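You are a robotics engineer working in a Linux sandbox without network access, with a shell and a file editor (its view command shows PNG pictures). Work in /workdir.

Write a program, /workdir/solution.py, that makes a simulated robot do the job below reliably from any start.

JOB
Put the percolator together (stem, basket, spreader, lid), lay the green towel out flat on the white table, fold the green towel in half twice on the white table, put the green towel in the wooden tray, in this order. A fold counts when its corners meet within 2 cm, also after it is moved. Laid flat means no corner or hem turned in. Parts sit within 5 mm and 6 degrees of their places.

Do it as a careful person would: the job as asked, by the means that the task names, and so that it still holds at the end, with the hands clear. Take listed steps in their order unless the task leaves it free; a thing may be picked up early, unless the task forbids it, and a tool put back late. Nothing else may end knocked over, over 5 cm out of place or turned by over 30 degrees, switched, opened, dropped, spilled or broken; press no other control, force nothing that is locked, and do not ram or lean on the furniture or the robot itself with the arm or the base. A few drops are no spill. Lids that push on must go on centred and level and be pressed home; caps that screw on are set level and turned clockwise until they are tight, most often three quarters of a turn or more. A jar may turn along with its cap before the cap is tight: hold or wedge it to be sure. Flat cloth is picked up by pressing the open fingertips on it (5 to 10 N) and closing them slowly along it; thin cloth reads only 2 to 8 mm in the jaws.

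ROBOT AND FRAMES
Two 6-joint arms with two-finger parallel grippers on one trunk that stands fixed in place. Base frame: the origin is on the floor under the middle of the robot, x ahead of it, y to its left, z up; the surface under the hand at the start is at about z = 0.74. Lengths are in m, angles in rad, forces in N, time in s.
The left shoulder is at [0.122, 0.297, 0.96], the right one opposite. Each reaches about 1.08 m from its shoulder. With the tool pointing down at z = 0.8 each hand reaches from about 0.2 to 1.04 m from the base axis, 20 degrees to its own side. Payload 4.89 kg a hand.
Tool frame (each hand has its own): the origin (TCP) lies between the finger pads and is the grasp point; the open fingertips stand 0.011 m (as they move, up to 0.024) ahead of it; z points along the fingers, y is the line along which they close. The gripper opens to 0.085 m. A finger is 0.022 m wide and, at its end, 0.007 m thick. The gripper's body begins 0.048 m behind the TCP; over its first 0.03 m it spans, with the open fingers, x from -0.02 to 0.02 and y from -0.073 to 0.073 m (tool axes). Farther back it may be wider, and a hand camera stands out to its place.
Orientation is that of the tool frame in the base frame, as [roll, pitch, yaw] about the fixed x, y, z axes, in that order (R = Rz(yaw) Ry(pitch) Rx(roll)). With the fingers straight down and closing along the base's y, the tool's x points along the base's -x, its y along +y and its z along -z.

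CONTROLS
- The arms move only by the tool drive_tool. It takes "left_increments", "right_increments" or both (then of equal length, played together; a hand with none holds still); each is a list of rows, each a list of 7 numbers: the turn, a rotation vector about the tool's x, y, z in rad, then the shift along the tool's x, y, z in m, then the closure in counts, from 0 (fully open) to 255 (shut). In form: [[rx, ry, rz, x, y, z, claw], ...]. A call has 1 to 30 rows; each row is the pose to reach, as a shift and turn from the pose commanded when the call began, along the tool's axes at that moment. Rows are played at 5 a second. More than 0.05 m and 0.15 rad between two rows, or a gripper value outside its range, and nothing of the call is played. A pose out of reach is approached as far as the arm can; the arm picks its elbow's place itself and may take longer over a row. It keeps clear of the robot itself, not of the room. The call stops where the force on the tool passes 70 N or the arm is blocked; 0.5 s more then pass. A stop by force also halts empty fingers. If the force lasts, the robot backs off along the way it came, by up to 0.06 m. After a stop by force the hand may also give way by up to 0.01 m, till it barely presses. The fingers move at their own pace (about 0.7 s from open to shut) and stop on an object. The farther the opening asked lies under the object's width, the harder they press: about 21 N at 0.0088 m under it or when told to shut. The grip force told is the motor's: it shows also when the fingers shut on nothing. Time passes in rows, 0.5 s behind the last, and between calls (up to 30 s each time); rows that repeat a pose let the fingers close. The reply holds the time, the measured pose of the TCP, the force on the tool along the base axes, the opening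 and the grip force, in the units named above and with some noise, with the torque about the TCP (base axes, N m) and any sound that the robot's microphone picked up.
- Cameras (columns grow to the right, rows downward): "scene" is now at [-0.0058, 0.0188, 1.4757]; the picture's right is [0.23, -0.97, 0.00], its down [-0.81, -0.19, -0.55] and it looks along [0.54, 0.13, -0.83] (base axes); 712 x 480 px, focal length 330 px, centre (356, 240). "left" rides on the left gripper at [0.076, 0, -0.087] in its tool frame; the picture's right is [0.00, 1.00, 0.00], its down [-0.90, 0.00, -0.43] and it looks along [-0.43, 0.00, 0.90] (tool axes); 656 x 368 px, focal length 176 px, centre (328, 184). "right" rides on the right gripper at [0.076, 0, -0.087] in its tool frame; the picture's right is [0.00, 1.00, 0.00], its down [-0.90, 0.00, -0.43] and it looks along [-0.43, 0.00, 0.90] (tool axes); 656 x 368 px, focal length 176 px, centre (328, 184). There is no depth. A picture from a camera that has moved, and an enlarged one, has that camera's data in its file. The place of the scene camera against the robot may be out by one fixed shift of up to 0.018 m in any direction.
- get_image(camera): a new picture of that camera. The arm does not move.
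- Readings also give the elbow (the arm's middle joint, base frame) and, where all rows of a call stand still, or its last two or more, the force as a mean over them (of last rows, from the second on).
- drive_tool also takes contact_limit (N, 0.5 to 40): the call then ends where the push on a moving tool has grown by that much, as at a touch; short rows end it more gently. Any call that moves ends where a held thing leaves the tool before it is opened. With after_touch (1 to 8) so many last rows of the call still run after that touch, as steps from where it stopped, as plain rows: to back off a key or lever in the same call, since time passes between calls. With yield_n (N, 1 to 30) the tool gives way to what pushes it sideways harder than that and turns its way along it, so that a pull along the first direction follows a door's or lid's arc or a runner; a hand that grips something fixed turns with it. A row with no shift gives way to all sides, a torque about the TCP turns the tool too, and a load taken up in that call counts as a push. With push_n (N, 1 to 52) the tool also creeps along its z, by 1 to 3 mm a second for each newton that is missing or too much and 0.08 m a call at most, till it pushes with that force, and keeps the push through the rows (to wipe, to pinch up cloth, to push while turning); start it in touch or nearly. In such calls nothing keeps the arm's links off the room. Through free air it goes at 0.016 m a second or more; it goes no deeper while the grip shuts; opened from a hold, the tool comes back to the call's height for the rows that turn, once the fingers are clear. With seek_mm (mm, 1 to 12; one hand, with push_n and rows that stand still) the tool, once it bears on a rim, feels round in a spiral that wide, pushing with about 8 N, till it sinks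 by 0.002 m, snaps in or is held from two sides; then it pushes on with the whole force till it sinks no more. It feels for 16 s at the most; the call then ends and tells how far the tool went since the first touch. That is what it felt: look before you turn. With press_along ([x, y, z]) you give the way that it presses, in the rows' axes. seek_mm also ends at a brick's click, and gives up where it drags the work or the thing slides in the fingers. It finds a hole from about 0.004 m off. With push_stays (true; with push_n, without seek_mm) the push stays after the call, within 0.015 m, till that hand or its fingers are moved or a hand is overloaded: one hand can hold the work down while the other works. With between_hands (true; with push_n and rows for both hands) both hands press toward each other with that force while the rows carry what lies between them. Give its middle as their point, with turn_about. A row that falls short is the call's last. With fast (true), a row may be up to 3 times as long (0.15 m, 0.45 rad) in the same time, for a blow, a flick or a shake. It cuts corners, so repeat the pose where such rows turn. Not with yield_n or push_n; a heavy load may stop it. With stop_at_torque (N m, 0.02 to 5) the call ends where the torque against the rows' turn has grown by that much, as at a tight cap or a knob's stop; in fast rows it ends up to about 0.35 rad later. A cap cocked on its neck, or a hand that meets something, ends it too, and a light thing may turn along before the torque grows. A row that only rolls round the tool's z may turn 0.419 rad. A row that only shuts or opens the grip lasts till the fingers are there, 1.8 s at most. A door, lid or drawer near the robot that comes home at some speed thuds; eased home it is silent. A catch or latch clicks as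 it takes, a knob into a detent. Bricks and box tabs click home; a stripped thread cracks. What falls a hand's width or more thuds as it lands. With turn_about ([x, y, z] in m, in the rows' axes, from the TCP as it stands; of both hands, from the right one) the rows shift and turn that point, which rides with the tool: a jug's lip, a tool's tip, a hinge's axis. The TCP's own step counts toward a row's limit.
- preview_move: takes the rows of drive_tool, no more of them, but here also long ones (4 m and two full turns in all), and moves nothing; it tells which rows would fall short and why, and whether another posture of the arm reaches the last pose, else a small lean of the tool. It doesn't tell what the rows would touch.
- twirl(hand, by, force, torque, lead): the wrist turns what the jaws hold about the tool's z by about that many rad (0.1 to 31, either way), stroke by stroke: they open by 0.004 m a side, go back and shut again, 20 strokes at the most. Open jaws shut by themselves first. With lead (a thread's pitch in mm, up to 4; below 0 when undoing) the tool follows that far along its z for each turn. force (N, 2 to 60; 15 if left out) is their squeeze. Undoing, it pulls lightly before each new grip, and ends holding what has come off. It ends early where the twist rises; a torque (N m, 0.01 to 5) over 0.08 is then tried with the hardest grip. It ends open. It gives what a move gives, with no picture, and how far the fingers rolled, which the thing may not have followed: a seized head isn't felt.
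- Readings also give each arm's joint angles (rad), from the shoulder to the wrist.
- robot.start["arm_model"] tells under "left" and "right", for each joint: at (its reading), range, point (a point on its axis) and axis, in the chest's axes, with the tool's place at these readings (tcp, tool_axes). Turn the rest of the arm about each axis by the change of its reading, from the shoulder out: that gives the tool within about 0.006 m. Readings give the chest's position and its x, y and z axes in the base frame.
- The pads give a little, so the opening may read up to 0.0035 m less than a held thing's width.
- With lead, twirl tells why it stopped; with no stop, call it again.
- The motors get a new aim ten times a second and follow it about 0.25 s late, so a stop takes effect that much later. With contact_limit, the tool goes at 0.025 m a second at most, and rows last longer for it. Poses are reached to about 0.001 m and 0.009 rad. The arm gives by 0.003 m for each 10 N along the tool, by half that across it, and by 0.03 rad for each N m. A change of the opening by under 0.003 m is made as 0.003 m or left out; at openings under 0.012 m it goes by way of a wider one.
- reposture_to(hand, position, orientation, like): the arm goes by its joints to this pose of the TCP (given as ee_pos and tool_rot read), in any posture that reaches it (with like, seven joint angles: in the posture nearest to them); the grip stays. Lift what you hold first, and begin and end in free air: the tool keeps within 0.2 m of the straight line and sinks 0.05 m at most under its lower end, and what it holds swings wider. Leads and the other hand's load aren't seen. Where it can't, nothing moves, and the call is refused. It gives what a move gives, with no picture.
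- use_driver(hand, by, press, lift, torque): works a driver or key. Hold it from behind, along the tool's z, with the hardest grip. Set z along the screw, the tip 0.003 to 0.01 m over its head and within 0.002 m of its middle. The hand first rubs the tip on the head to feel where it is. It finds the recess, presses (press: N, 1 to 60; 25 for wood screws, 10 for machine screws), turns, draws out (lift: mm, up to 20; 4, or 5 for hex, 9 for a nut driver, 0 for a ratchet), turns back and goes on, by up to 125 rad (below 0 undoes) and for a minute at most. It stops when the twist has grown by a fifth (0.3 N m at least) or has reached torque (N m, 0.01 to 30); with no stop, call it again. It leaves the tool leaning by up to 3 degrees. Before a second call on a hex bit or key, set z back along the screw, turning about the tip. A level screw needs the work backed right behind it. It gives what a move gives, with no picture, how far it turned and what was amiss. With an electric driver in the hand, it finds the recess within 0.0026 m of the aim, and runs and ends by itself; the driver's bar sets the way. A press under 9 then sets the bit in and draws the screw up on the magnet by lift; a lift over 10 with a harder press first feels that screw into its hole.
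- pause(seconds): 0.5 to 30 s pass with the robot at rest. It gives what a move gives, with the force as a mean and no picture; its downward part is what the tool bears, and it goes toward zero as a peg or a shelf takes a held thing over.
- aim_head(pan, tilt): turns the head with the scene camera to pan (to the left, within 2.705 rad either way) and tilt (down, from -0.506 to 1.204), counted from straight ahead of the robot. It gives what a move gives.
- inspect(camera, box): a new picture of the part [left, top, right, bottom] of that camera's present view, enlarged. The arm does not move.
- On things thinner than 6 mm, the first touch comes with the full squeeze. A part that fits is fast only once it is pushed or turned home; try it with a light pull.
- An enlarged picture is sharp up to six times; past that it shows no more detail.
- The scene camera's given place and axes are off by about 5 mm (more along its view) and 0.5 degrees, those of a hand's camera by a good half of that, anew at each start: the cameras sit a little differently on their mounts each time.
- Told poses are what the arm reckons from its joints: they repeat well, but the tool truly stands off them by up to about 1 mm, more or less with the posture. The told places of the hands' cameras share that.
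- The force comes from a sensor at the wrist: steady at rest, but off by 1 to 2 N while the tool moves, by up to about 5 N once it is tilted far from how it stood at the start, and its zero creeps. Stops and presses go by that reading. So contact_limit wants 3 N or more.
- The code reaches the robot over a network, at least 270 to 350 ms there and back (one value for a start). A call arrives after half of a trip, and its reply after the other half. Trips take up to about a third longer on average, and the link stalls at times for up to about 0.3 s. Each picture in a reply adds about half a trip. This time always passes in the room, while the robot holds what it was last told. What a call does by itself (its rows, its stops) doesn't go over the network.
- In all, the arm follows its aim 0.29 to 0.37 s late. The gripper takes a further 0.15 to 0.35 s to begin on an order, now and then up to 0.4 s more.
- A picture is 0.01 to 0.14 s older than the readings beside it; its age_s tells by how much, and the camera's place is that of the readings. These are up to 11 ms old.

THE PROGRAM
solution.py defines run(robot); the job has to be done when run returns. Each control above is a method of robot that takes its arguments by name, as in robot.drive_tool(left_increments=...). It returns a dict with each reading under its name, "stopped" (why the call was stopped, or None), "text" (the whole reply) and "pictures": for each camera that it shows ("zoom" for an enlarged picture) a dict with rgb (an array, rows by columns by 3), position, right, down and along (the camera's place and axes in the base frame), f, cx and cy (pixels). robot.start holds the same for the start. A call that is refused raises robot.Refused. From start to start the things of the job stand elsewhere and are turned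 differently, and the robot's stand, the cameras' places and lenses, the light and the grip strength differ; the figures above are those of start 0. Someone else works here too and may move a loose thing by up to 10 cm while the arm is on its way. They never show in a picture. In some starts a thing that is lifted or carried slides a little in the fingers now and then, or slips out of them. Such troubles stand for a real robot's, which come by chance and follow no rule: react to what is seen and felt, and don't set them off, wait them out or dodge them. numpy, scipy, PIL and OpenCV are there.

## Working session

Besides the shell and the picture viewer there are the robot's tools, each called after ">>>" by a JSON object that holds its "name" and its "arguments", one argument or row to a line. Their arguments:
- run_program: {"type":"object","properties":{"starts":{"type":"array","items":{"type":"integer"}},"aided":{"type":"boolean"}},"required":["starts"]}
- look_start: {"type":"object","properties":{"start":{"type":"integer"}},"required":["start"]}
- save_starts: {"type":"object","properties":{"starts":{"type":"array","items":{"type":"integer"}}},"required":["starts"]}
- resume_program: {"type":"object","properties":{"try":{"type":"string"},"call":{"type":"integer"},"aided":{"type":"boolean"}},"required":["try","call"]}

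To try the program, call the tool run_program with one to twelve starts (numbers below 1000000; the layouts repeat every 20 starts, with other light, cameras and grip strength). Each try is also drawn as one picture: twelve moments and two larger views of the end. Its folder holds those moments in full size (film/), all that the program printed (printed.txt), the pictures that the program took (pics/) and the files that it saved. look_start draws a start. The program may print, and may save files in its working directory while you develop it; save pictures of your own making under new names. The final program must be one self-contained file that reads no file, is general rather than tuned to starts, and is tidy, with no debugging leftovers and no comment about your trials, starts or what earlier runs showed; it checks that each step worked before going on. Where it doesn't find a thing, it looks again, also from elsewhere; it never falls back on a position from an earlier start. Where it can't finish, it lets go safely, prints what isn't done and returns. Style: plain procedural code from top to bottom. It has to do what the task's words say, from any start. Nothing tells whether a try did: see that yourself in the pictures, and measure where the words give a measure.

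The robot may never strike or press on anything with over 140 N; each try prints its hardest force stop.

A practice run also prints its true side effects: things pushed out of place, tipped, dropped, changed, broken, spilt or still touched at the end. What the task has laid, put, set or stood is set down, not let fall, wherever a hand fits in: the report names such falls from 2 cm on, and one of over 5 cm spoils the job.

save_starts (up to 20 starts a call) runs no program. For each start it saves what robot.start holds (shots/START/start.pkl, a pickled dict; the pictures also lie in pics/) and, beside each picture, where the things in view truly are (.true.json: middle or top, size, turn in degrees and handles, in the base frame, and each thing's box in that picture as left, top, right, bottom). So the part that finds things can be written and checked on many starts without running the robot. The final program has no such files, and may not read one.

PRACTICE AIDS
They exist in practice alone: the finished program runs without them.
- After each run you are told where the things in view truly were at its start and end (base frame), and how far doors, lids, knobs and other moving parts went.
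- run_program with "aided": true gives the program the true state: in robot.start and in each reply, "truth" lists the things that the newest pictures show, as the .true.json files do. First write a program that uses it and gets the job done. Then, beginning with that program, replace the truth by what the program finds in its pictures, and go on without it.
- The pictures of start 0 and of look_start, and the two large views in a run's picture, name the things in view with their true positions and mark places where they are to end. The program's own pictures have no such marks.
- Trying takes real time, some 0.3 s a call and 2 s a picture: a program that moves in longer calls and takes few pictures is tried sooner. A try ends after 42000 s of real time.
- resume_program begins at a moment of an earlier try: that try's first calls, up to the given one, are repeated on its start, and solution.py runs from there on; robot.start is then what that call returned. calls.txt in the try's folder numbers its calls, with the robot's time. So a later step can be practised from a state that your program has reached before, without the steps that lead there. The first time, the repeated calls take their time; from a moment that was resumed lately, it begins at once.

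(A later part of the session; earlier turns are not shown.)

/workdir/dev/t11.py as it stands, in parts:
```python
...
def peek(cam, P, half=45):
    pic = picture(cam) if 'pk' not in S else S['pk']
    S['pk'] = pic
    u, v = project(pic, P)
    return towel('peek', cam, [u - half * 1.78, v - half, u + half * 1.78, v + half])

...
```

```bash
cd /workdir && cat > dev/flog.sh <<'E'
#!/bin/bash
# flog.sh NNN 'starts' from-pattern [drop]
for s in $2; do echo "== $s"; sed -n "/$3/,\$p" /workdir/runs/$1_start$s/log.txt | grep -v "still there 0.9\|slack\|peek.. taut\|force on the tool changed\|^  File\|^    [~_a-z]\|${4:-XXXX}" | sed 's/ d01,02,03,12,13,23//; s/^ *//; s/  */ /g; s/; the commanded.*//; s/\([0-9]\.[0-9][0-9][0-9]\)[0-9] /\1 /g; s/\(left\|right\) \[[^]]*\]/\1/g' | cut -c1-${W:-150}; done
E
chmod +x dev/flog.sh; sed -i 's/s\/\\(\[0-9\]\\.\[0-9\]\[0-9\]\[0-9\]\\)\[0-9\] \/\\1 \/g; //' dev/flog.sh; dev/flog.sh 061 "43 45 46 49 53 55" FLAT "truth XX\|touched\|tray \| shut\|laid"; grep -h variant runs/061*/log.txt | awk '{print $NF}' | tr '\n' ' '
```

```text
== 43
252 567 FLAT [[817,62,746],[378,59,751],[371,349,741],[826,359,741]] open 0.980 top 0.755 (439 530 297 290 539 455)
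252 567 FOLD -0.083 0.003 [0.5985 0.2086]
259 589 pinched (left 0.0019 29) (right 0.0024 6)
260 590 pinched (left 0.0019 30) (right 0.0024 6)
260 590 lay 0.130 end [0.6 0.08] way 4.712 margin 0.032
262 598 peek19 hanging [[755,406,773],[734,348,766],[459,382,758],[462,392,755]] open 0.070 top 0.990 (62 297 293 277 275 10)
264 603 pinched (left 0.0019 30) (right 0.0024 6)
271 618 pack #56 [292. 294. 224. 226.] fill 0.979
271 618 truth [[743,292,747],[744,289,741],[451,284,743],[448,291,743]] open 0.490 top 0.754 (6 292 295 293 296 7)
271 618 FOLD -0.083 0.004 [0.599 0.181]
278 637 pinched (left 0.0041 28) (right 0.0032 30)
279 637 [[717,294,748],[728,285,741],[469,280,743],[465,285,744]] open 0.430 top 0.766 (15 248 252 259 263 6)
280 639 pinched (left 0.0041 28) (right 0.0032 30)
281 639 [[714,293,748],[726,284,741],[468,278,743],[464,283,745]] open 0.420 top 0.771 (16 246 250 258 262 6)
281 639 lay 0.716 end [0.6 0.18] way 4.451 margin 0.021
283 646 peek21 hanging [[552,423,768],[565,407,744],[564,401,742],[557,394,741]] open 0.090 top 0.891 (31 36 39 6 15 9)
285 651 pinched (left 0.0035 28) (right 0.0032 30)
286 651 [[522,318,752],[542,334,743],[544,330,742],[542,329,741]] open 0.250 top 0.769 (27 26 25 4 5 2)
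292 665 pack #63 [238. 232. 156. 147.] fill 0.962
292 665 truth [[522,319,752],[542,335,743],[544,331,742],[542,330,741]] open 0.270 top 0.768 (27 26 25 4 5 2)
295 675 CARRY -1.886 -2.007 0.205
300 687 jaws 0.0092 (0.400 -2.800 6.300)
303 690 peek24 turned [[614,92,753],[622,116,743],[626,114,742],[624,112,741]] open 0.260 top 0.773 (27 27 25 4 4 3)
305 695 peek25 in [[590,-107,760],[616,-92,765],[618,-93,757],[620,-93,753]] open 0.240 top 0.784 (30 31 33 8 12 4)
310 704 RESULT False
310 704 real time 2821
== 45
195 410 FLAT [[771,-54,747],[322,-62,741],[320,230,741],[774,239,741]] open 1.000 top 0.748 (449 533 293 292 543 454)
195 410 FOLD -0.083 0.005 [0.5466 0.0886]
202 426 pinched (left 0.0025 19) (right 0.0025 19)
203 428 pinched (left 0.0025 19) (right 0.0025 19)
203 428 lay 0.068 end [ 0.575 -0.02 ] way 4.712 margin 0.029
205 434 peek13 hanging [[719,313,765],[724,276,763],[432,288,758],[433,310,757]] open 0.070 top 0.990 (37 288 286 292 293 22)
207 440 pinched (left 0.0021 19) (right 0.0021 18)
214 454 pack #51 [292. 294. 222. 222.] fill 0.992
214 454 truth [[720,192,747],[725,189,743],[430,186,741],[425,192,742]] open 0.490 top 0.754 (7 290 295 295 300 7)
214 454 FOLD -0.083 0.005 [0.576 0.0815]
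221 472 pinched (left 0.0112 19) (right 0.0032 22)
222 472 [[700,194,746],[706,191,743],[450,185,741],[445,190,742]] open 0.430 top 0.763 (7 250 255 256 261 7)
223 474 pinched (left 0.0112 19) (right 0.0032 22)
224 474 [[698,195,747],[706,191,743],[446,180,741],[441,185,742]] open 0.430 top 0.767 (9 252 257 260 265 7)
224 474 lay 0.742 end [ 0.55 -0.04] way -1.309 margin 0.026
226 481 peek15 hanging [[618,164,765],[555,70,741],[541,195,742],[579,206,752]] open 0.160 top 0.895 (115 86 58 125 138 40)
228 485 pinched (left 0.0084 12) (right 0.0032 22)
229 485 [[636,96,741],[563,17,741],[517,147,741],[616,110,745]] open 0.290 top 0.775 (107 129 24 137 107 105)
231 490 stopped: short left hand out of reach, approached as far as the arm can: row 5 (row 5: joint 3 at its end (1 is at the shoulder); short by 0.0
232 491 stopped: short left hand out of reach, approached as far as the arm can: row 2 (row 2: joint 3 at its end (1 is at the shoulder); short by 0.0
236 500 pack #58 [235. 196. 156. 154.] fill 1.142
236 500 truth [[637,94,741],[562,17,741],[517,148,741],[616,108,744]] open 0.300 top 0.774 (107 131 25 138 105 106)
239 510 CARRY -1.053 -1.449 0.265
241 513 still there 0.832 0.879
244 520 jaws 0.0025 (-2.000 -0.100 1.900)
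247 524 peek18 turned [[672,33,741],[596,-38,741],[552,94,741],[653,42,741]] open 0.300 top 0.776 (104 134 21 139 98 113)
249 528 peek19 in [[728,-252,746],[632,-180,741],[621,-176,777],[715,-245,747]] open 0.320 top 0.789 (120 134 14 37 105 120)
254 537 RESULT False
254 537 real time 1987
== 46
202 436 FLAT [[354,319,742],[809,309,741],[802,15,741],[355,30,741]] open 0.980 top 0.747 (455 541 289 294 532 447)
202 436 FOLD -0.083 -0.003 [0.5813 0.1691]
209 457 pinched (left 0.0024 8) (right 0.0028 13)
210 458 pinched (left 0.0024 8) (right 0.0028 12)
210 458 lay 0.093 end [0.575 0.06 ] way 4.712 margin 0.033
212 465 peek14 hanging [[426,359,757],[466,363,758],[745,371,797],[716,365,761]] open 0.090 top 0.985 (40 321 290 281 250 46)
214 471 pinched (left 0.0024 8) (right 0.0024 13)
221 485 pack #54 [312. 300. 223. 224.] fill 0.982
221 485 truth [[425,266,741],[449,275,742],[742,249,741],[716,270,744]] open 0.520 top 0.759 (25 317 291 294 267 33)
221 485 FOLD -0.083 -0.029 [0.5795 0.159 ]
228 504 pinched (left 0.0056 27) (right 0.0032 36)
229 504 [[439,260,741],[464,267,742],[721,245,741],[696,267,744]] open 0.440 top 0.770 (25 282 257 257 232 33)
230 506 pinched (left 0.0044 22) (right 0.0032 36)
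231 506 [[439,260,741],[464,267,742],[711,250,741],[682,270,743]] open 0.430 top 0.781 (25 272 243 247 218 35)
231 506 lay 0.741 end [0.525 0.18 ] way 4.451 margin 0.028
233 514 peek16 hanging [[478,371,741],[474,398,762],[497,409,745],[484,414,758]] open 0.090 top 0.897 (34 42 46 30 19 19)
235 518 pinched (left 0.0040 22) (right 0.0028 36)
236 518 [[474,342,741],[452,312,743],[475,333,743],[458,318,745]] open 0.250 top 0.775 (37 9 29 31 8 22)
242 532 pack #61 [226. 219. 161. 138.] fill 0.963
242 532 truth [[474,342,741],[452,312,743],[475,333,743],[458,319,745]] open 0.270 top 0.779 (37 9 28 31 9 22)
242 532 RESULT None
242 532 real time 2111
== 49
194 410 FLAT [[411,169,741],[857,150,741],[852,-144,741],[400,-119,741]] open 0.990 top 0.749 (446 540 288 294 530 452)
194 410 FOLD -0.083 -0.018 [0.6298 0.0142]
201 432 pinched (left 0.0020 31) (right 0.0035 4)
202 434 pinched (left 0.0020 30) (right 0.0020 35)
202 434 lay 0.067 end [ 0.625 -0.08 ] way 4.712 margin 0.034
204 440 peek13 hanging [[479,220,759],[499,225,756],[784,242,766],[769,229,761]] open 0.070 top 0.988 (20 305 290 285 270 20)
206 446 pinched (left 0.0020 31) (right 0.0020 34)
213 461 pack #52 [296. 300. 224. 220.] fill 0.981
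213 461 truth [[473,121,747],[484,131,741],[777,132,741],[764,130,741]] open 0.500 top 0.754 (16 304 291 293 280 13)
213 461 FOLD -0.083 0.009 [0.6235 0.0185]
220 481 pinched (left 0.0075 23) (right 0.0055 24)
221 481 [[494,123,747],[505,132,741],[754,139,743],[745,133,741]] open 0.440 top 0.767 (15 260 251 249 240 11)
222 484 pinched (left 0.0067 20) (right 0.0035 35)
223 484 [[494,120,747],[505,129,741],[755,136,743],[746,131,741]] open 0.440 top 0.781 (15 261 252 250 241 10)
223 484 lay 0.840 end [0.575 0. ] way 4.189 margin 0.024
225 490 peek15 hanging [[581,205,743],[576,218,757],[577,235,754],[586,214,743]] open 0.080 top 0.894 (19 32 10 17 17 25)
227 495 pinched (left 0.0067 19) (right 0.0032 35)
228 495 [[552,165,741],[530,151,741],[532,166,741],[551,167,742]] open 0.260 top 0.773 (26 20 2 15 26 19)
234 509 pack #59 [226. 226. 158. 148.] fill 0.939
234 509 truth [[552,165,741],[531,151,741],[532,166,741],[551,168,742]] open 0.280 top 0.765 (25 20 3 15 26 19)
237 519 CARRY -2.046 -1.606 0.220
242 530 jaws 0.0025 (-3.300 -1.700 8.200)
245 534 peek18 turned [[552,-19,741],[539,-42,741],[534,-28,741],[551,-18,743]] open 0.260 top 0.773 (26 20 2 14 26 19)
247 538 peek19 in [[553,-290,746],[542,-300,747],[535,-300,747],[551,-291,750]] open 0.270 top 0.777 (14 20 4 7 13 18)
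252 547 pack #64 [228. 226. 158. 150.] fill 0.956
252 547 truth [[553,-290,746],[542,-300,747],[535,-300,747],[551,-291,750]] open 0.270 top 0.771 (14 20 4 7 13 18)
252 547 RESULT True
252 547 real time 2025
== 53
194 419 FLAT [[759,-11,742],[311,-14,745],[309,278,740],[763,285,744]] open 0.990 top 0.748 (448 534 296 292 541 454)
194 419 FOLD -0.083 0.006 [0.5345 0.1351]
201 437 pinched (left 0.0021 39) (right 0.0021 39)
202 439 pinched (left 0.0021 39) (right 0.0021 39)
202 439 lay 0.081 end [0.575 0.02 ] way 4.712 margin 0.025
204 446 peek13 hanging [[729,347,768],[722,302,766],[436,333,758],[439,348,758]] open 0.070 top 0.991 (45 293 290 287 286 15)
206 451 pinched (left 0.0021 39) (right 0.0021 39)
213 466 pack #51 [294. 292. 222. 222.] fill 0.989
213 466 truth [[718,234,745],[703,216,741],[427,225,743],[423,231,747]] open 0.500 top 0.754 (23 291 295 276 280 8)
213 466 FOLD -0.083 0.023 [0.572 0.1205]
220 487 pinched (left 0.0037 38) (right 0.0060 6)
221 487 [[690,238,748],[684,216,741],[444,224,743],[441,228,748]] open 0.440 top 0.762 (23 246 249 240 243 7)
222 488 pinched (left 0.0037 39) (right 0.0055 4)
223 488 [[687,240,749],[684,216,741],[442,222,743],[439,225,747]] open 0.430 top 0.767 (25 245 248 242 245 5)
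223 488 lay 0.737 end [0.5 0.12] way 4.451 margin 0.020
225 496 peek15 hanging [[442,369,770],[454,341,756],[458,341,745],[453,323,746]] open 0.080 top 0.890 (33 40 53 11 20 18)
227 500 pinched (left 0.0032 39) (right 0.0037 39)
228 500 [[412,262,747],[428,275,741],[437,270,741],[433,264,741]] open 0.260 top 0.768 (21 26 21 10 12 7)
234 515 pack #58 [242. 237. 154. 153.] fill 0.955
234 515 truth [[412,263,749],[429,275,741],[437,270,741],[433,265,741]] open 0.280 top 0.764 (22 27 22 9 10 6)
234 515 RESULT None
234 515 real time 1864
== 55
202 478 FLAT [[333,223,742],[787,201,745],[773,-94,741],[346,-66,745]] open 0.950 top 0.755 (454 542 289 295 515 427)
202 478 FOLD -0.083 -0.000 [0.5623 0.0714]
209 502 pinched (left 0.0055 4) (right 0.0068 4)
210 505 pinched (left 0.0025 21) (right 0.0025 21)
210 505 lay 0.067 end [ 0.575 -0.04 ] way 4.712 margin 0.039
212 511 peek13 hanging [[423,259,756],[456,285,756],[747,275,788],[712,257,760]] open 0.090 top 0.992 (42 325 289 292 257 48)
214 517 pinched (left 0.0025 21) (right 0.0029 20)
221 532 pack #52 [323. 297. 218. 222.] fill 0.967
221 532 truth [[418,165,741],[453,175,748],[746,150,741],[712,167,741]] open 0.520 top 0.756 (37 328 294 294 259 38)
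221 532 RESULT None
221 532 real time 2243
1 0 1 1 0 0 0 
```

```bash
cd /workdir && ls && wc -l src/*.py dev/*.py && cat src/a_motion.py
```

```text
dev
pics
runs
shots
solution.py
src
start0
tmp
   243 src/a_motion.py
   254 src/b_seeing.py
   275 src/c_percolator.py
   137 src/d_cloth_seeing.py
   247 src/e_cloth_moves.py
   204 src/f_flatten.py
   130 src/g_fold.py
     5 src/z_run.py
   220 dev/base.py
    15 dev/build.py
    13 dev/close.py
    75 dev/cloth.py
   102 dev/debug.py
    36 dev/dims.py
    17 dev/env.py
    14 dev/fake.py
    17 dev/layouts.py
    15 dev/mont.py
    12 dev/moved.py
    91 dev/parts.py
    28 dev/plan.py
    17 dev/r1.py
     8 dev/r2.py
    15 dev/r3.py
    10 dev/sub.py
     5 dev/sumlog.py
    93 dev/survey.py
    33 dev/t1.py
    34 dev/t10.py
    32 dev/t11.py
    19 dev/t12.py
    27 dev/t13.py
    14 dev/t14.py
    22 dev/t15.py
    28 dev/t16.py
    10 dev/t17.py
    47 dev/t18.py
    11 dev/t19.py
    28 dev/t2.py
    15 dev/t20.py
    24 dev/t3.py
    20 dev/t4.py
    20 dev/t5.py
    25 dev/t6.py
    17 dev/t7.py
    22 dev/t8.py
    36 dev/t9.py
    15 dev/test_close.py
    24 dev/test_corners.py
    38 dev/test_parts.py
    20 dev/test_plan.py
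    10 dev/test_sheet.py
    28 dev/test_survey.py
    30 dev/util.py
  2947 total
"""Puts the percolator together, lays the green towel flat, folds it twice and puts it in the tray.

A hand's pose is [x, y, z, yaw, lean x, lean y]: at yaw 0 the jaws close along y and the camera stands
on the robot's side; the lean is the way and the angle that the fingertips swing from straight down.
"""
import math

import cv2
import numpy as np
from scipy.optimize import least_squares
from scipy.signal import fftconvolve
from scipy.spatial.distance import cdist
from scipy.spatial.transform import Rotation as Rot

HANDS = ('left', 'right')
SIDE = {'left': 1, 'right': -1}
TABLE = 0.74
FLIP = np.diag([-1.0, 1.0, -1.0])
UP = np.array([0.0, 0.0, 1.0])
QUARTER = math.pi / 2

S = {}  # the robot, its last readings, the poses last asked for, and what has been found


class Unfinished(Exception):
    """A step could not be done."""


# ---------------------------------------------------------------- geometry

def unit(v):
    return np.asarray(v, float) / max(np.linalg.norm(v), 1e-9)


def wrap(a):
    return (a + np.pi) % (2 * np.pi) - np.pi


def heading(a):
    return np.array([math.cos(a), math.sin(a)])


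def bearing(v):
    return math.atan2(v[1], v[0])


def perp(v):
    return np.array([-v[1], v[0]])


def apart(a, b):
    return float(np.linalg.norm(np.asarray(a) - b))


def pose(xy, z, yaw=0.0, lean=(0.0, 0.0)):
    return np.array([xy[0], xy[1], z, yaw, lean[0], lean[1]], float)


def axes(q):
    return cv2.Rodrigues(np.array([q[5], -q[4], 0]))[0] @ cv2.Rodrigues(q[3] * UP)[0] @ FLIP


def pose_of(position, R, near_yaw):
    sideways = np.hypot(R[0, 2], R[1, 2])
    lean = R[:2, 2] * math.atan2(sideways, -R[2, 2]) / max(sideways, 1e-9)
    level = Rot.from_rotvec([-lean[1], lean[0], 0]).as_matrix() @ R @ FLIP
    return np.array([*position, near_yaw + wrap(bearing(level[:, 0]) - near_yaw), *lean])


def shifted(q, d):
    return q + np.pad(np.asarray(d, float), (0, 6 - len(d)))


def at_height(q, z):
    return shifted(q, [0, 0, z - q[2]])


def inset(box, xy):
    """How far points lie inside a rectangle; below zero outside it."""
    u = heading(box['turn'])
    d = np.asarray(xy) - box['at']
    return np.minimum(box['size'][0] / 2 - np.abs(d @ u), box['size'][1] / 2 - np.abs(d @ perp(u)))


# ---------------------------------------------------------------- the arms' bodies

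def arm_points(hand, q):
    """The arm's base, the forearm's end, the wrist's two bends, and the bearing of the arm's plane."""
    base = np.array([0.06, 0.42 * SIDE[hand], 0.96])
    z = axes(q)[:, 2]
    wrist = q[:3] - 0.242 * z
    d = wrist - base
    swing = bearing(d) + SIDE[hand] * math.asin(min(1, 0.1333 / np.hypot(d[0], d[1])))
    n = np.append(perp(heading(swing)), 0)
    bend = wrist - 0.0997 * unit(np.cross(z, n))
    return base, bend + SIDE[hand] * 0.1333 * n, bend, wrist, swing


def body(hand, q):
    """The arm at this pose as a set of balls: their centres and radii."""
    base, end, bend, wrist, swing = arm_points(hand, q)
    n, d, far = np.append(perp(heading(swing)), 0), unit(end - base), apart(end, base)
    along = (far ** 2 + 0.425 ** 2 - 0.392 ** 2) / (2 * far)
    up = np.cross(d, n)
    elbow = base + along * d + math.sqrt(max(0.425 ** 2 - along ** 2, 0)) * up * np.sign(up[2])
    inner, p, (x, y, z) = -SIDE[hand] * n, q[:3], axes(q).T
    links = [(base + 0.138 * inner, elbow + 0.138 * inner, 0.062), (elbow + 0.138 * inner, elbow, 0.062),
             (elbow, end, 0.045), (end - 0.02 * inner, bend, 0.045), (bend, wrist, 0.045),
             (wrist - 0.02 * z, p - 0.09 * z, 0.045), (p - 0.06 * z - 0.045 * y, p - 0.06 * z + 0.045 * y, 0.028),
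             (p - 0.04 * z, p + 0.01 * z, 0.016), (p - 0.11 * z, p - 0.09 * z + 0.08 * x, 0.02)]
    t = np.linspace(0, 1, 12)[:, None]
    return np.concatenate([a + t * (b - a) for a, b, _ in links]), np.repeat([r for _, _, r in links], len(t))


def room(hand, q):
    """The least of the arm's margins at this pose: to the walls, the finished percolator, its own base and its joints' ends."""
    base, end, _, wrist, swing = arm_points(hand, q)
    centres, radii = body(hand, q)
    u = heading(S['table']['turn'])
    along_edges = (centres[:, :2] - S['table']['at']) @ np.array([u, perp(u)]).T
    walls = (S['table']['size'] / 2 + 0.005 - along_edges - radii[:, None]).min()
    near = apart(wrist[:2], base[:2]) - np.interp(q[2], [0.8, 0.95], [0.275, 0.225])
    pot = off_pot(centres, radii, 0.07, 0.165) if S.get('assembled') else 1.0
    return min(walls, pot, near, 0.82 - apart(end, base), 0.2 * (3.05 - abs(q[3] - swing)))


def off_pot(centres, radii, radius, height):
    beside, over = np.linalg.norm(centres[:, :2] - S['pot'][:2], axis=1) - radius, centres[:, 2] - S['pot'][2] - height
    return (np.hypot(np.maximum(over, 0), np.maximum(beside, 0)) - radii).min()


def margin(poses):
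    """The least room of the hands given, and of their arms to each other."""
    (a, ra), (b, rb) = [body(h, poses.get(h, S['asked'][h])) for h in HANDS]
    between = (cdist(a, b) - ra[:, None] - rb).min() - 0.008
    return min(between, *(room(h, q) for h, q in poses.items()))


def room_beside(hand, q):
    return margin({hand: q})


def within_reach(hand, q, free=room):
    """The nearest pose at the same height that leaves the arm room."""
    for r in np.arange(0, 0.4, 0.015):
        q_best = max((shifted(q, r * heading(a)) for a in np.arange(8 if r else 1) * np.pi / 4), key=lambda p: free(hand, p))
        if free(hand, q_best) >= 0.02:
            break
    return q_best


# ---------------------------------------------------------------- moving

def measured(hand):
    r = S['last']
    R = Rot.from_euler('xyz', r[hand + '_tool_rot']).as_matrix()
    return pose_of(r[hand + '_ee_pos'], R, -SIDE[hand] * r[hand + '_joint angles'][0])


def here(hand):
    return S['asked'][hand].copy()


def opening(hand):
    return S['last'][hand + '_gripper_width']


def fingertips(width):
    """How far the fingertips stand ahead of the TCP at this opening."""
    return math.sqrt(0.0572 ** 2 - (width / 2 - 0.005) ** 2) - 0.0327


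def rows_for(q0, path):
    R0 = axes(q0)
    return [[*map(float, Rot.from_matrix(R0.T @ axes(q)).as_rotvec()), *map(float, R0.T @ (q[:3] - q0[:3])),
             float(np.clip(255 * (1 - width / 0.0853), 0, 255))] for q, width in path]


def play(paths, **options):
    """Plays a list of (pose, opening) for each hand given. True if they all arrived."""
    n = max(len(path) for path in paths.values())
    paths = {h: path + path[-1:] * (n - len(path)) for h, path in paths.items()}
    for i in range(0, n, 30):
        part = {h: path[i:i + 30] for h, path in paths.items()}
        S['last'] = S['robot'].drive_tool(**{h + '_increments': rows_for(here(h), part[h]) for h in part}, **options)
        arrived = not S['last']['stopped']
        for h in part:
            q, S['width'][h] = part[h][-1][0].copy(), part[h][-1][1]
            m = measured(h)
            off, turned = apart(m[:3], q[:3]), np.abs(m[3:] - q[3:]).max()
            arrived = arrived and (off < 0.01 or 'push_n' in options) and turned < 0.06
            if S['last']['stopped'] or 'push_n' in options or off > 0.002:
                q[:3] = m[:3]
            if turned > 0.02:
                q[3:] = m[3:]
            S['asked'][h] = q
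        if not arrived:
            dbg('  stopped:', (S['last']['stopped'] or 'short ' + ' '.join(l for l in S['last']['text'].split('\n') if not l.startswith(('left_', 'right_', 'clock', 'chest', 'head', 'left joints', 'right joints'))))[:150], off, turned)
            return False
    return True


def move(goals, width=None, step=0.045, turn=0.13, hold=0, **options):
    """Moves each hand given through its pose or poses, all hands in step. True if they arrived."""
    goals = {h: np.atleast_2d(g) for h, g in goals.items()}
    now, paths = {h: here(h) for h in goals}, {h: [] for h in goals}
    for k in range(max(len(g) for g in goals.values())):
        way = {h: g[min(k, len(g) - 1)] - now[h] for h, g in goals.items()}
        n = max(1, *(math.ceil(max(np.linalg.norm(d[:3]) / step, np.linalg.norm(d[3:]) / turn) - 1e-6) for d in way.values()))
        for h in goals:
            paths[h] += [(now[h] + way[h] * j / n, S['width'][h] if width is None else width) for j in range(1, n + 1)]
            now[h] = now[h] + way[h]
    return play({h: path + path[-1:] * hold for h, path in paths.items()}, **options)


def travel(hand, q, over, **options):
    """Goes to a pose by way of this height at least."""
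    q0 = here(hand)
    return move({hand: [at_height(q0, max(q0[2], over)), at_height(q, max(q[2], over)), q]}, **options)


def set_jaws(hand, width):
    move({hand: here(hand)}, width=width, hold=1)


def parking(hand):
    return within_reach(hand, pose((0.42, 0.45 * SIDE[hand]), 1.05, -SIDE[hand] * QUARTER / 2))


def park(hand):
    travel(hand, parking(hand), 1.0, width=0.085)


def begin(robot):
    S.update(robot=robot, last=robot.start, lens={}, mount={h: np.zeros(6) for h in HANDS})
    S['asked'] = {h: measured(h) for h in HANDS}
    S['width'] = {h: opening(h) for h in HANDS}
    for h in HANDS:
        pic, q = robot.start['pictures'][h], measured(h)
        R = axes(q)
        S['lens'][h] = dict(pic, position=R.T @ (pic['position'] - q[:3]), **{k: R.T @ pic[k] for k in ('right', 'down', 'along')})
```

```bash
cd /workdir && cat src/e_cloth_moves.py
```

```text
# ---------------------------------------------------------------- handling cloth
# A hold tells how the cloth is carried: 'way' is the bearing along which it would be laid down, with the cloth
# trailing behind; 'hands' gives each hand's distance to the left of that line, and its yaw counted from it.

SHUT = fingertips(0)


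def pointing(xy, height, yaw, lean):
    """The pose with the shut fingertips this high over a point."""
    q = pose(xy, TABLE + height, yaw, lean)
    return shifted(q, -SHUT * axes(q)[:, 2])


def reaching(hand, xy, height, yaw, most=1.3):
    """The pose with the shut fingertips this high over a point, leaning no more than the arm needs."""
    outward, best = unit(xy - np.array([0.06, 0.42 * SIDE[hand]])), (-9, None)
    for lean in np.arange(0, most + 0.01, 0.13):
        q = pointing(xy, height, yaw, lean * outward * (1 if apart(xy, [0.06, 0.42 * SIDE[hand]]) > 0.45 else -1))
        best = max(best, (room(hand, q), q), key=lambda b: b[0])
        if best[0] >= 0.025:
            break
    return best[1]


def tip(hand):
    return here(hand)[:3] + SHUT * axes(here(hand))[:, 2]


def holding(hold, middle, height, way, most=1.3, back=0.0):
    """The hands' poses in a hold. The fingers point back along the cloth by this angle, or else lean as the arms need."""
    places = {h: (middle + beside * perp(heading(way)), height, way + yaw) for h, (beside, yaw) in hold['hands'].items()}
    return {h: pointing(*place, -back * heading(way)) if back else reaching(h, *place, most) for h, place in places.items()}


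def present_hold(hands, way):
    middle = np.mean([tip(h)[:2] for h in hands], 0)
    return {'way': way, 'middle': middle, 'hands': {h: ((tip(h)[:2] - middle) @ perp(heading(way)), here(h)[3] - way) for h in hands}}


def reverse(hold):
    return dict(hold, way=hold['way'] + np.pi, hands={h: (-beside, yaw - np.pi) for h, (beside, yaw) in hold['hands'].items()})


def lay_profile(length, last):
    """Distances still to go and heights, for laying down cloth that hangs this long: it brushes the table, and is then paid out."""
    rest = (length - 0.047 - last) / 0.88
    steps = [(rest + 0.14, length + 0.02), (rest + 0.12, length), (rest + 0.06, length - 0.017), (rest, length - 0.047)]
    return steps + [(rest * t, last + 0.88 * rest * t) for t in (0.67, 0.33, 0)]


def plan_lay(holds, length, width, wish, last, back):
    """The best of these holds, with the way and the end point for laying cloth on the bare table, and the poses that do it.
    wish gives a further cost for the laid cloth's middle and way."""
    profile, options = lay_profile(length, last), []
    ends = np.mgrid[0.3:0.95:0.025, -0.5:0.6:0.02].reshape(2, -1).T
    along, across = [t.reshape(-1, 1) for t in np.mgrid[0:1:9j, -0.5:0.5:7j]]
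    for way in np.arange(24) * np.pi / 12:
        u = heading(way)
        sheet = across * width * perp(u)
        clear = clear_of_things(ends[:, None] + sheet + (0.035 - along * (length + 0.035)) * u).min(1)
        swept = ends[:, None] + sheet - along * profile[0][0] * u
        off = np.minimum(np.linalg.norm(swept - S['pot'][:2], axis=2) - 0.1, inset(S['table'], swept) - 0.01).min(1)
        cost = 30 * np.maximum(0, 0.025 - clear) + 30 * np.maximum(0, -off) + 2 * np.maximum(0, -clear_of_things(swept).min(1)) + wish(ends - length / 2 * u, way)
        for hold in holds:
            turn = wrap(way - hold['way'])
            options += [(cost[k] + 0.03 * abs(turn), hold, hold['way'] + turn, ends[k]) for k in np.argsort(cost)[:60:4]]
    best = (np.inf,)
    for cost, hold, way, end in sorted(options, key=lambda o: o[0]):
        if cost >= best[0]:
            break
        start, keys = end - profile[0][0] * heading(way), []
        steps = [(end - s * heading(way), height, way, 1.3 if s else 0.27, back) for s, height in profile]
        steps[:0] = [(hold['middle'] + t * (start - hold['middle']), profile[0][1], hold['way'] + t * (way - hold['way']), 1.3, back * t) for t in (0.2, 0.4, 0.6, 0.8)]
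        for step in steps[::-1]:
            keys.insert(0, holding(hold, *step))
            cost += 30 * max(0, 0.02 - margin(keys[0])) + (0.02 if keys[1:] else 0.5) * max(np.hypot(*q[4:]) for q in keys[0].values())
            if cost >= best[0]:
                break
        else:
            best = (cost, keys, end, way)
    return best


def bring(goals, width=0.085):
    """Takes empty hands to their poses, together or one after the other, whichever keeps them clear. True if they arrived."""
    def worst(legs):
        now, least = dict(S['asked']), 0.015
        for leg in legs:
            least = min(least, *(margin({**now, **{h: now[h] + t * (q - now[h]) for h, q in leg.items()}}) for t in np.arange(1, 8) / 8))
            now.update(leg)
        return least
    low = {h: at_height(here(h), TABLE + 0.12) for h in goals if here(h)[2] < TABLE + 0.12}
    if low:
        move(low)
    high, rest = [{h: at_height(q, max(q[2], 1.0)) for h, q in poses.items()} for poses in (goals, {h: here(h) for h in goals})]
    aside, routes = {h: parking(h) for h in goals}, [[goals], [rest, high, goals]]
    for steps in ([high, high], [aside, high, high], [aside, aside, high, high]):
        routes += [[rest] + [{h: step[h]} for h, step in zip(2 * order, steps) if h in goals] + [goals] for order in (HANDS, HANDS[::-1])]
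    route = next((legs for legs in routes if worst(legs) >= 0.015), None) or max(routes, key=worst)
    now, keys = {h: here(h) for h in goals}, []
    for leg in route:
        keys.append(now := {**now, **leg})
    return worst(route) > -0.008 and follow(keys, width=width)


def pinch(goals, width, force, last=None):
    """Presses the open fingertips on the cloth and closes them slowly along it."""
    move({h: [at_height(q, TABLE + 0.07), at_height(q, TABLE + fingertips(width) + 0.005)] for h, q in goals.items()}, width=width, step=0.03)
    move({h: here(h) for h in goals}, hold=4, push_n=min(force, 8))
    for _ in range(4):
        if play({h: [(here(h), w) for w in (*np.arange(width, 0.019, -0.0065), 0.016)] for h in goals}, push_n=force):
            break
        width = min(opening(h) for h in goals)
    for _ in range(2):
        if move({h: here(h) for h in goals}, width=0.0, push_n=last or force):
            break
    dbg_pinched(goals)


def has_cloth(*hands):
    return all(opening(h) > 0.0012 for h in hands)


def open_out(ways, width, height=0.002):
    """Lets go just over the table, each hand giving way so that its pleat opens toward that side."""
    play({h: [(pose(tip(h)[:2] + 0.3 * w * way, TABLE + height + fingertips(w), here(h)[3]) if np.hypot(*here(h)[4:]) < 0.02 else
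               shifted(here(h), [*(0.3 * w * way), TABLE + height + 0.002 + fingertips(w) - SHUT - tip(h)[2]]), w) for w in np.linspace(0, width, 6)] for h, way in ways.items()})
    move({h: shifted(here(h), 0.08 * UP) for h in ways})


def jaws_over(q, width):
    """For a leaning hand, the pose with the jaws this wide that keeps the lower fingertip where it is with them shut."""
    _, y, z = axes(q).T
    return shifted(q, width / 2 * y * np.sign(y[2]) + (SHUT - fingertips(width)) * z)


def slip_off(hands, way):
    """Opens leaning hands, and draws their lower fingers out from under the cloth."""
    play({h: [(jaws_over(here(h), w), w) for w in (0, 0.015, 0.03, 0.03)] for h in hands})
    move({h: [shifted(here(h), [*(s * heading(way)), z]) for s, z in ((0.035, 0.012), (0.05, 0.08))] for h in hands}, step=0.015)


def follow(keys, **options):
    return move({h: [key[h] for key in keys] for h in keys[0]}, **options)


def lay(holds, length, width, wish, last=0.008, back=0.0):
    """Lifts the held cloth till it hangs, carries it to a free place and lays it down. Gives the way it was laid, or None."""
    cost, keys, end, way = plan_lay(holds, length, width, wish, last, back)
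    dbg('  lay', cost, 'end', end, 'way', way, 'margin', min(margin(key) for key in keys))
    if follow(keys[:5], step=0.035, turn=0.1, hold=4) and has_cloth(*keys[0]):
        dbg_scene('hanging')
        if follow(keys[5:], step=0.025, turn=0.1, hold=1) and has_cloth(*keys[0]):
            dbg_scene('laid')
            return way
    return None


def let_lie():
    """Lets go of cloth that has been pinched but not lifted."""
    hands = [h for h in HANDS if tip(h)[2] < TABLE + 0.03]
    if hands:
        open_out({h: np.zeros(2) for h in hands}, 0.06, 0.004)


def put_down():
    """Lowers whatever the hands hold onto the table and lets go."""
    hands = [h for h in HANDS if S['width'][h] < 0.012]
    if hands:
        move({h: reaching(h, tip(h)[:2], 0.025 + 0.03 * (clear_of_things(tip(h)[:2]) < 0.03), here(h)[3]) for h in hands}, step=0.03)
        move({h: here(h) for h in hands}, width=0.05, hold=2)
        move({h: shifted(here(h), 0.1 * UP) for h in hands})


def stretch(hold):
    """Draws the two hands apart till the cloth between them is taut. Gives the hold as it then is."""
    def spread(span):
        return dict(hold, hands={h: (math.copysign(span / 2, beside), yaw) for h, (beside, yaw) in hold['hands'].items()})
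    span = apart(tip('left')[:2], tip('right')[:2])
    spots = [(S['middle'] + [dx, 0], hold['way'] + turn) for turn in np.radians(np.arange(-90, 91, 15)) for dx in (0, -0.05, 0.05)]

    def cost(middle, way):
        steps = [(span, hold['middle'] + t * (middle - hold['middle']), hold['way'] + t * (way - hold['way'])) for t in (0.5, 1)] + [(0.53, middle, way)]
        return abs(way - hold['way']) + apart(middle, S['middle']) + 100 * sum(max(0, 0.025 - margin(holding(spread(d), m, 0.2, w, 0.4))) for d, m, w in steps)
    middle, way = min(spots, key=lambda spot: cost(*spot))
    keys = [holding(hold, hold['middle'] + t * (middle - hold['middle']), height, hold['way'] + t * (way - hold['way']), 0.4) for t, height in ((0, 0.1), (0.5, 0.2), (1, 0.2))]
    follow(keys, step=0.03, turn=0.1, hold=2)
    dbg_scene('slack')
    taut = not move(holding(spread(0.55), middle, 0.2, way, 0.4), step=0.005, contact_limit=3)
    span = apart(tip('left')[:2], tip('right')[:2])
    dbg('  taut', taut, span, S['last']['left_force'], S['last']['right_force'], '%.4f %.4f' % (opening('left'), opening('right')))
    dbg_scene('taut')
    return dict(spread(span - 0.012), middle=middle, way=way), span


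def placed(point, stop):
    """Where a point, given in a rectangle's own axes, lies with the rectangle at [x, y, turn]."""
    return stop[:2] + np.asarray(point) @ np.array([heading(stop[2]), perp(heading(stop[2]))])


def between(stops):
    """A way through these stops, [x, y, turn] each, in short steps."""
    steps = [np.linspace(a, b, math.ceil(max(apart(a[:2], b[:2]) / 0.06, abs(a[2] - b[2]) / 0.16, 0.1)) + 1)[1:] for a, b in zip(stops, stops[1:])]
    return np.concatenate([stops[:1], *steps])


def slide(box, stops, keep_in=0.04):
    """Slides flat cloth through these stops under the fingertips of both hands. True if it got there."""
    path, options = between(np.array([[*box['at'], box['turn']], *stops])), []
    for middle in np.mgrid[-0.12:0.13:0.03, -0.09:0.1:0.03].reshape(2, -1).T:
        for half in (r * heading(a) for r in (0.08, 0.1, 0.13, 0.16) for a in np.arange(16) * np.pi / 8):
            if np.all(np.abs(middle) + np.abs(half) < box['size'] / 2 - keep_in):
                options += [(np.linalg.norm(middle) - np.linalg.norm(half) + 0.01 * abs(yaw), middle, half, yaw) for yaw in (0, -QUARTER)]
    best, level = (np.inf,), (path[:, 2].min() + path[:, 2].max()) / 2
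    for cost, middle, half, yaw in sorted(options, key=lambda o: o[0]):
        keys = [{h: pose(placed(middle + SIDE[h] * half, stop), TABLE + SHUT + 0.001, stop[2] - level + SIDE[h] * yaw) for h in HANDS} for stop in path]
        for key in keys[-1:] + keys[::3] + keys[1::3] + keys[2::3]:
            if cost < best[0]:
                cost += 30 * max(0, 0.015 - margin(key), *(0.03 - inset(S['table'], q[:2]) for q in key.values())) + 5 * max(0, 0.08 + key['right'][1] - key['left'][1])
        best = min(best, (cost, keys), key=lambda b: b[0])
    cost, keys = best
    dbg('  slide', cost, path[0], *stops, 'hands', *[keys[0][h][:4] for h in HANDS])
    if min(margin(key) for key in keys) < 0 or not bring({h: at_height(q, TABLE + 0.08) for h, q in keys[0].items()}, 0.0):
        return False
    move({h: shifted(q, 0.005 * UP) for h, q in keys[0].items()}, step=0.02)
    arrived = move({h: here(h) for h in HANDS}, hold=4, push_n=4)
    arrived = arrived and follow([{h: at_height(q, here(h)[2]) for h, q in key.items()} for key in keys[1:]], step=0.015, turn=0.08, hold=1, push_n=4)
    move({h: shifted(here(h), 0.06 * UP) for h in HANDS})
    return arrived


def shift(box, at, turn, keep_in=0.04):
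    """Slides flat cloth to a place and turn, turning it where it has room. Gives its rectangle, or None."""
    rim = np.concatenate([rectangle(box['size'])[0][::12, :2], box['size'] / 2 * [[1, 1], [1, -1], [-1, 1], [-1, -1]]])

    def cost(spot):
        swept = np.array([placed(rim, stop) for stop in between(np.array([[*box['at'], box['turn']], [*spot, box['turn']], [*spot, turn], [*at, turn]]))])
        return apart(spot, box['at']) + apart(spot, at) + 30 * np.maximum(0, 0.012 - clear_of_things(swept)).max(1).sum()
    spot = min((S['middle'] * [0, 1] + d for d in np.mgrid[0.5:0.79:0.02, -0.06:0.061:0.01].reshape(2, -1).T), key=cost)
    turns = np.linspace(box['turn'], turn, 2 + (abs(turn - box['turn']) > 1.9))
    for step in turns[1:]:
        if not slide(box, [[*spot, box['turn']], [*spot, step]] + [[*at, turn]] * int(step == turns[-1]), keep_in):
            return None
        box = dict(box, at=spot, turn=step)
    return dict(box, at=np.array(at))
```

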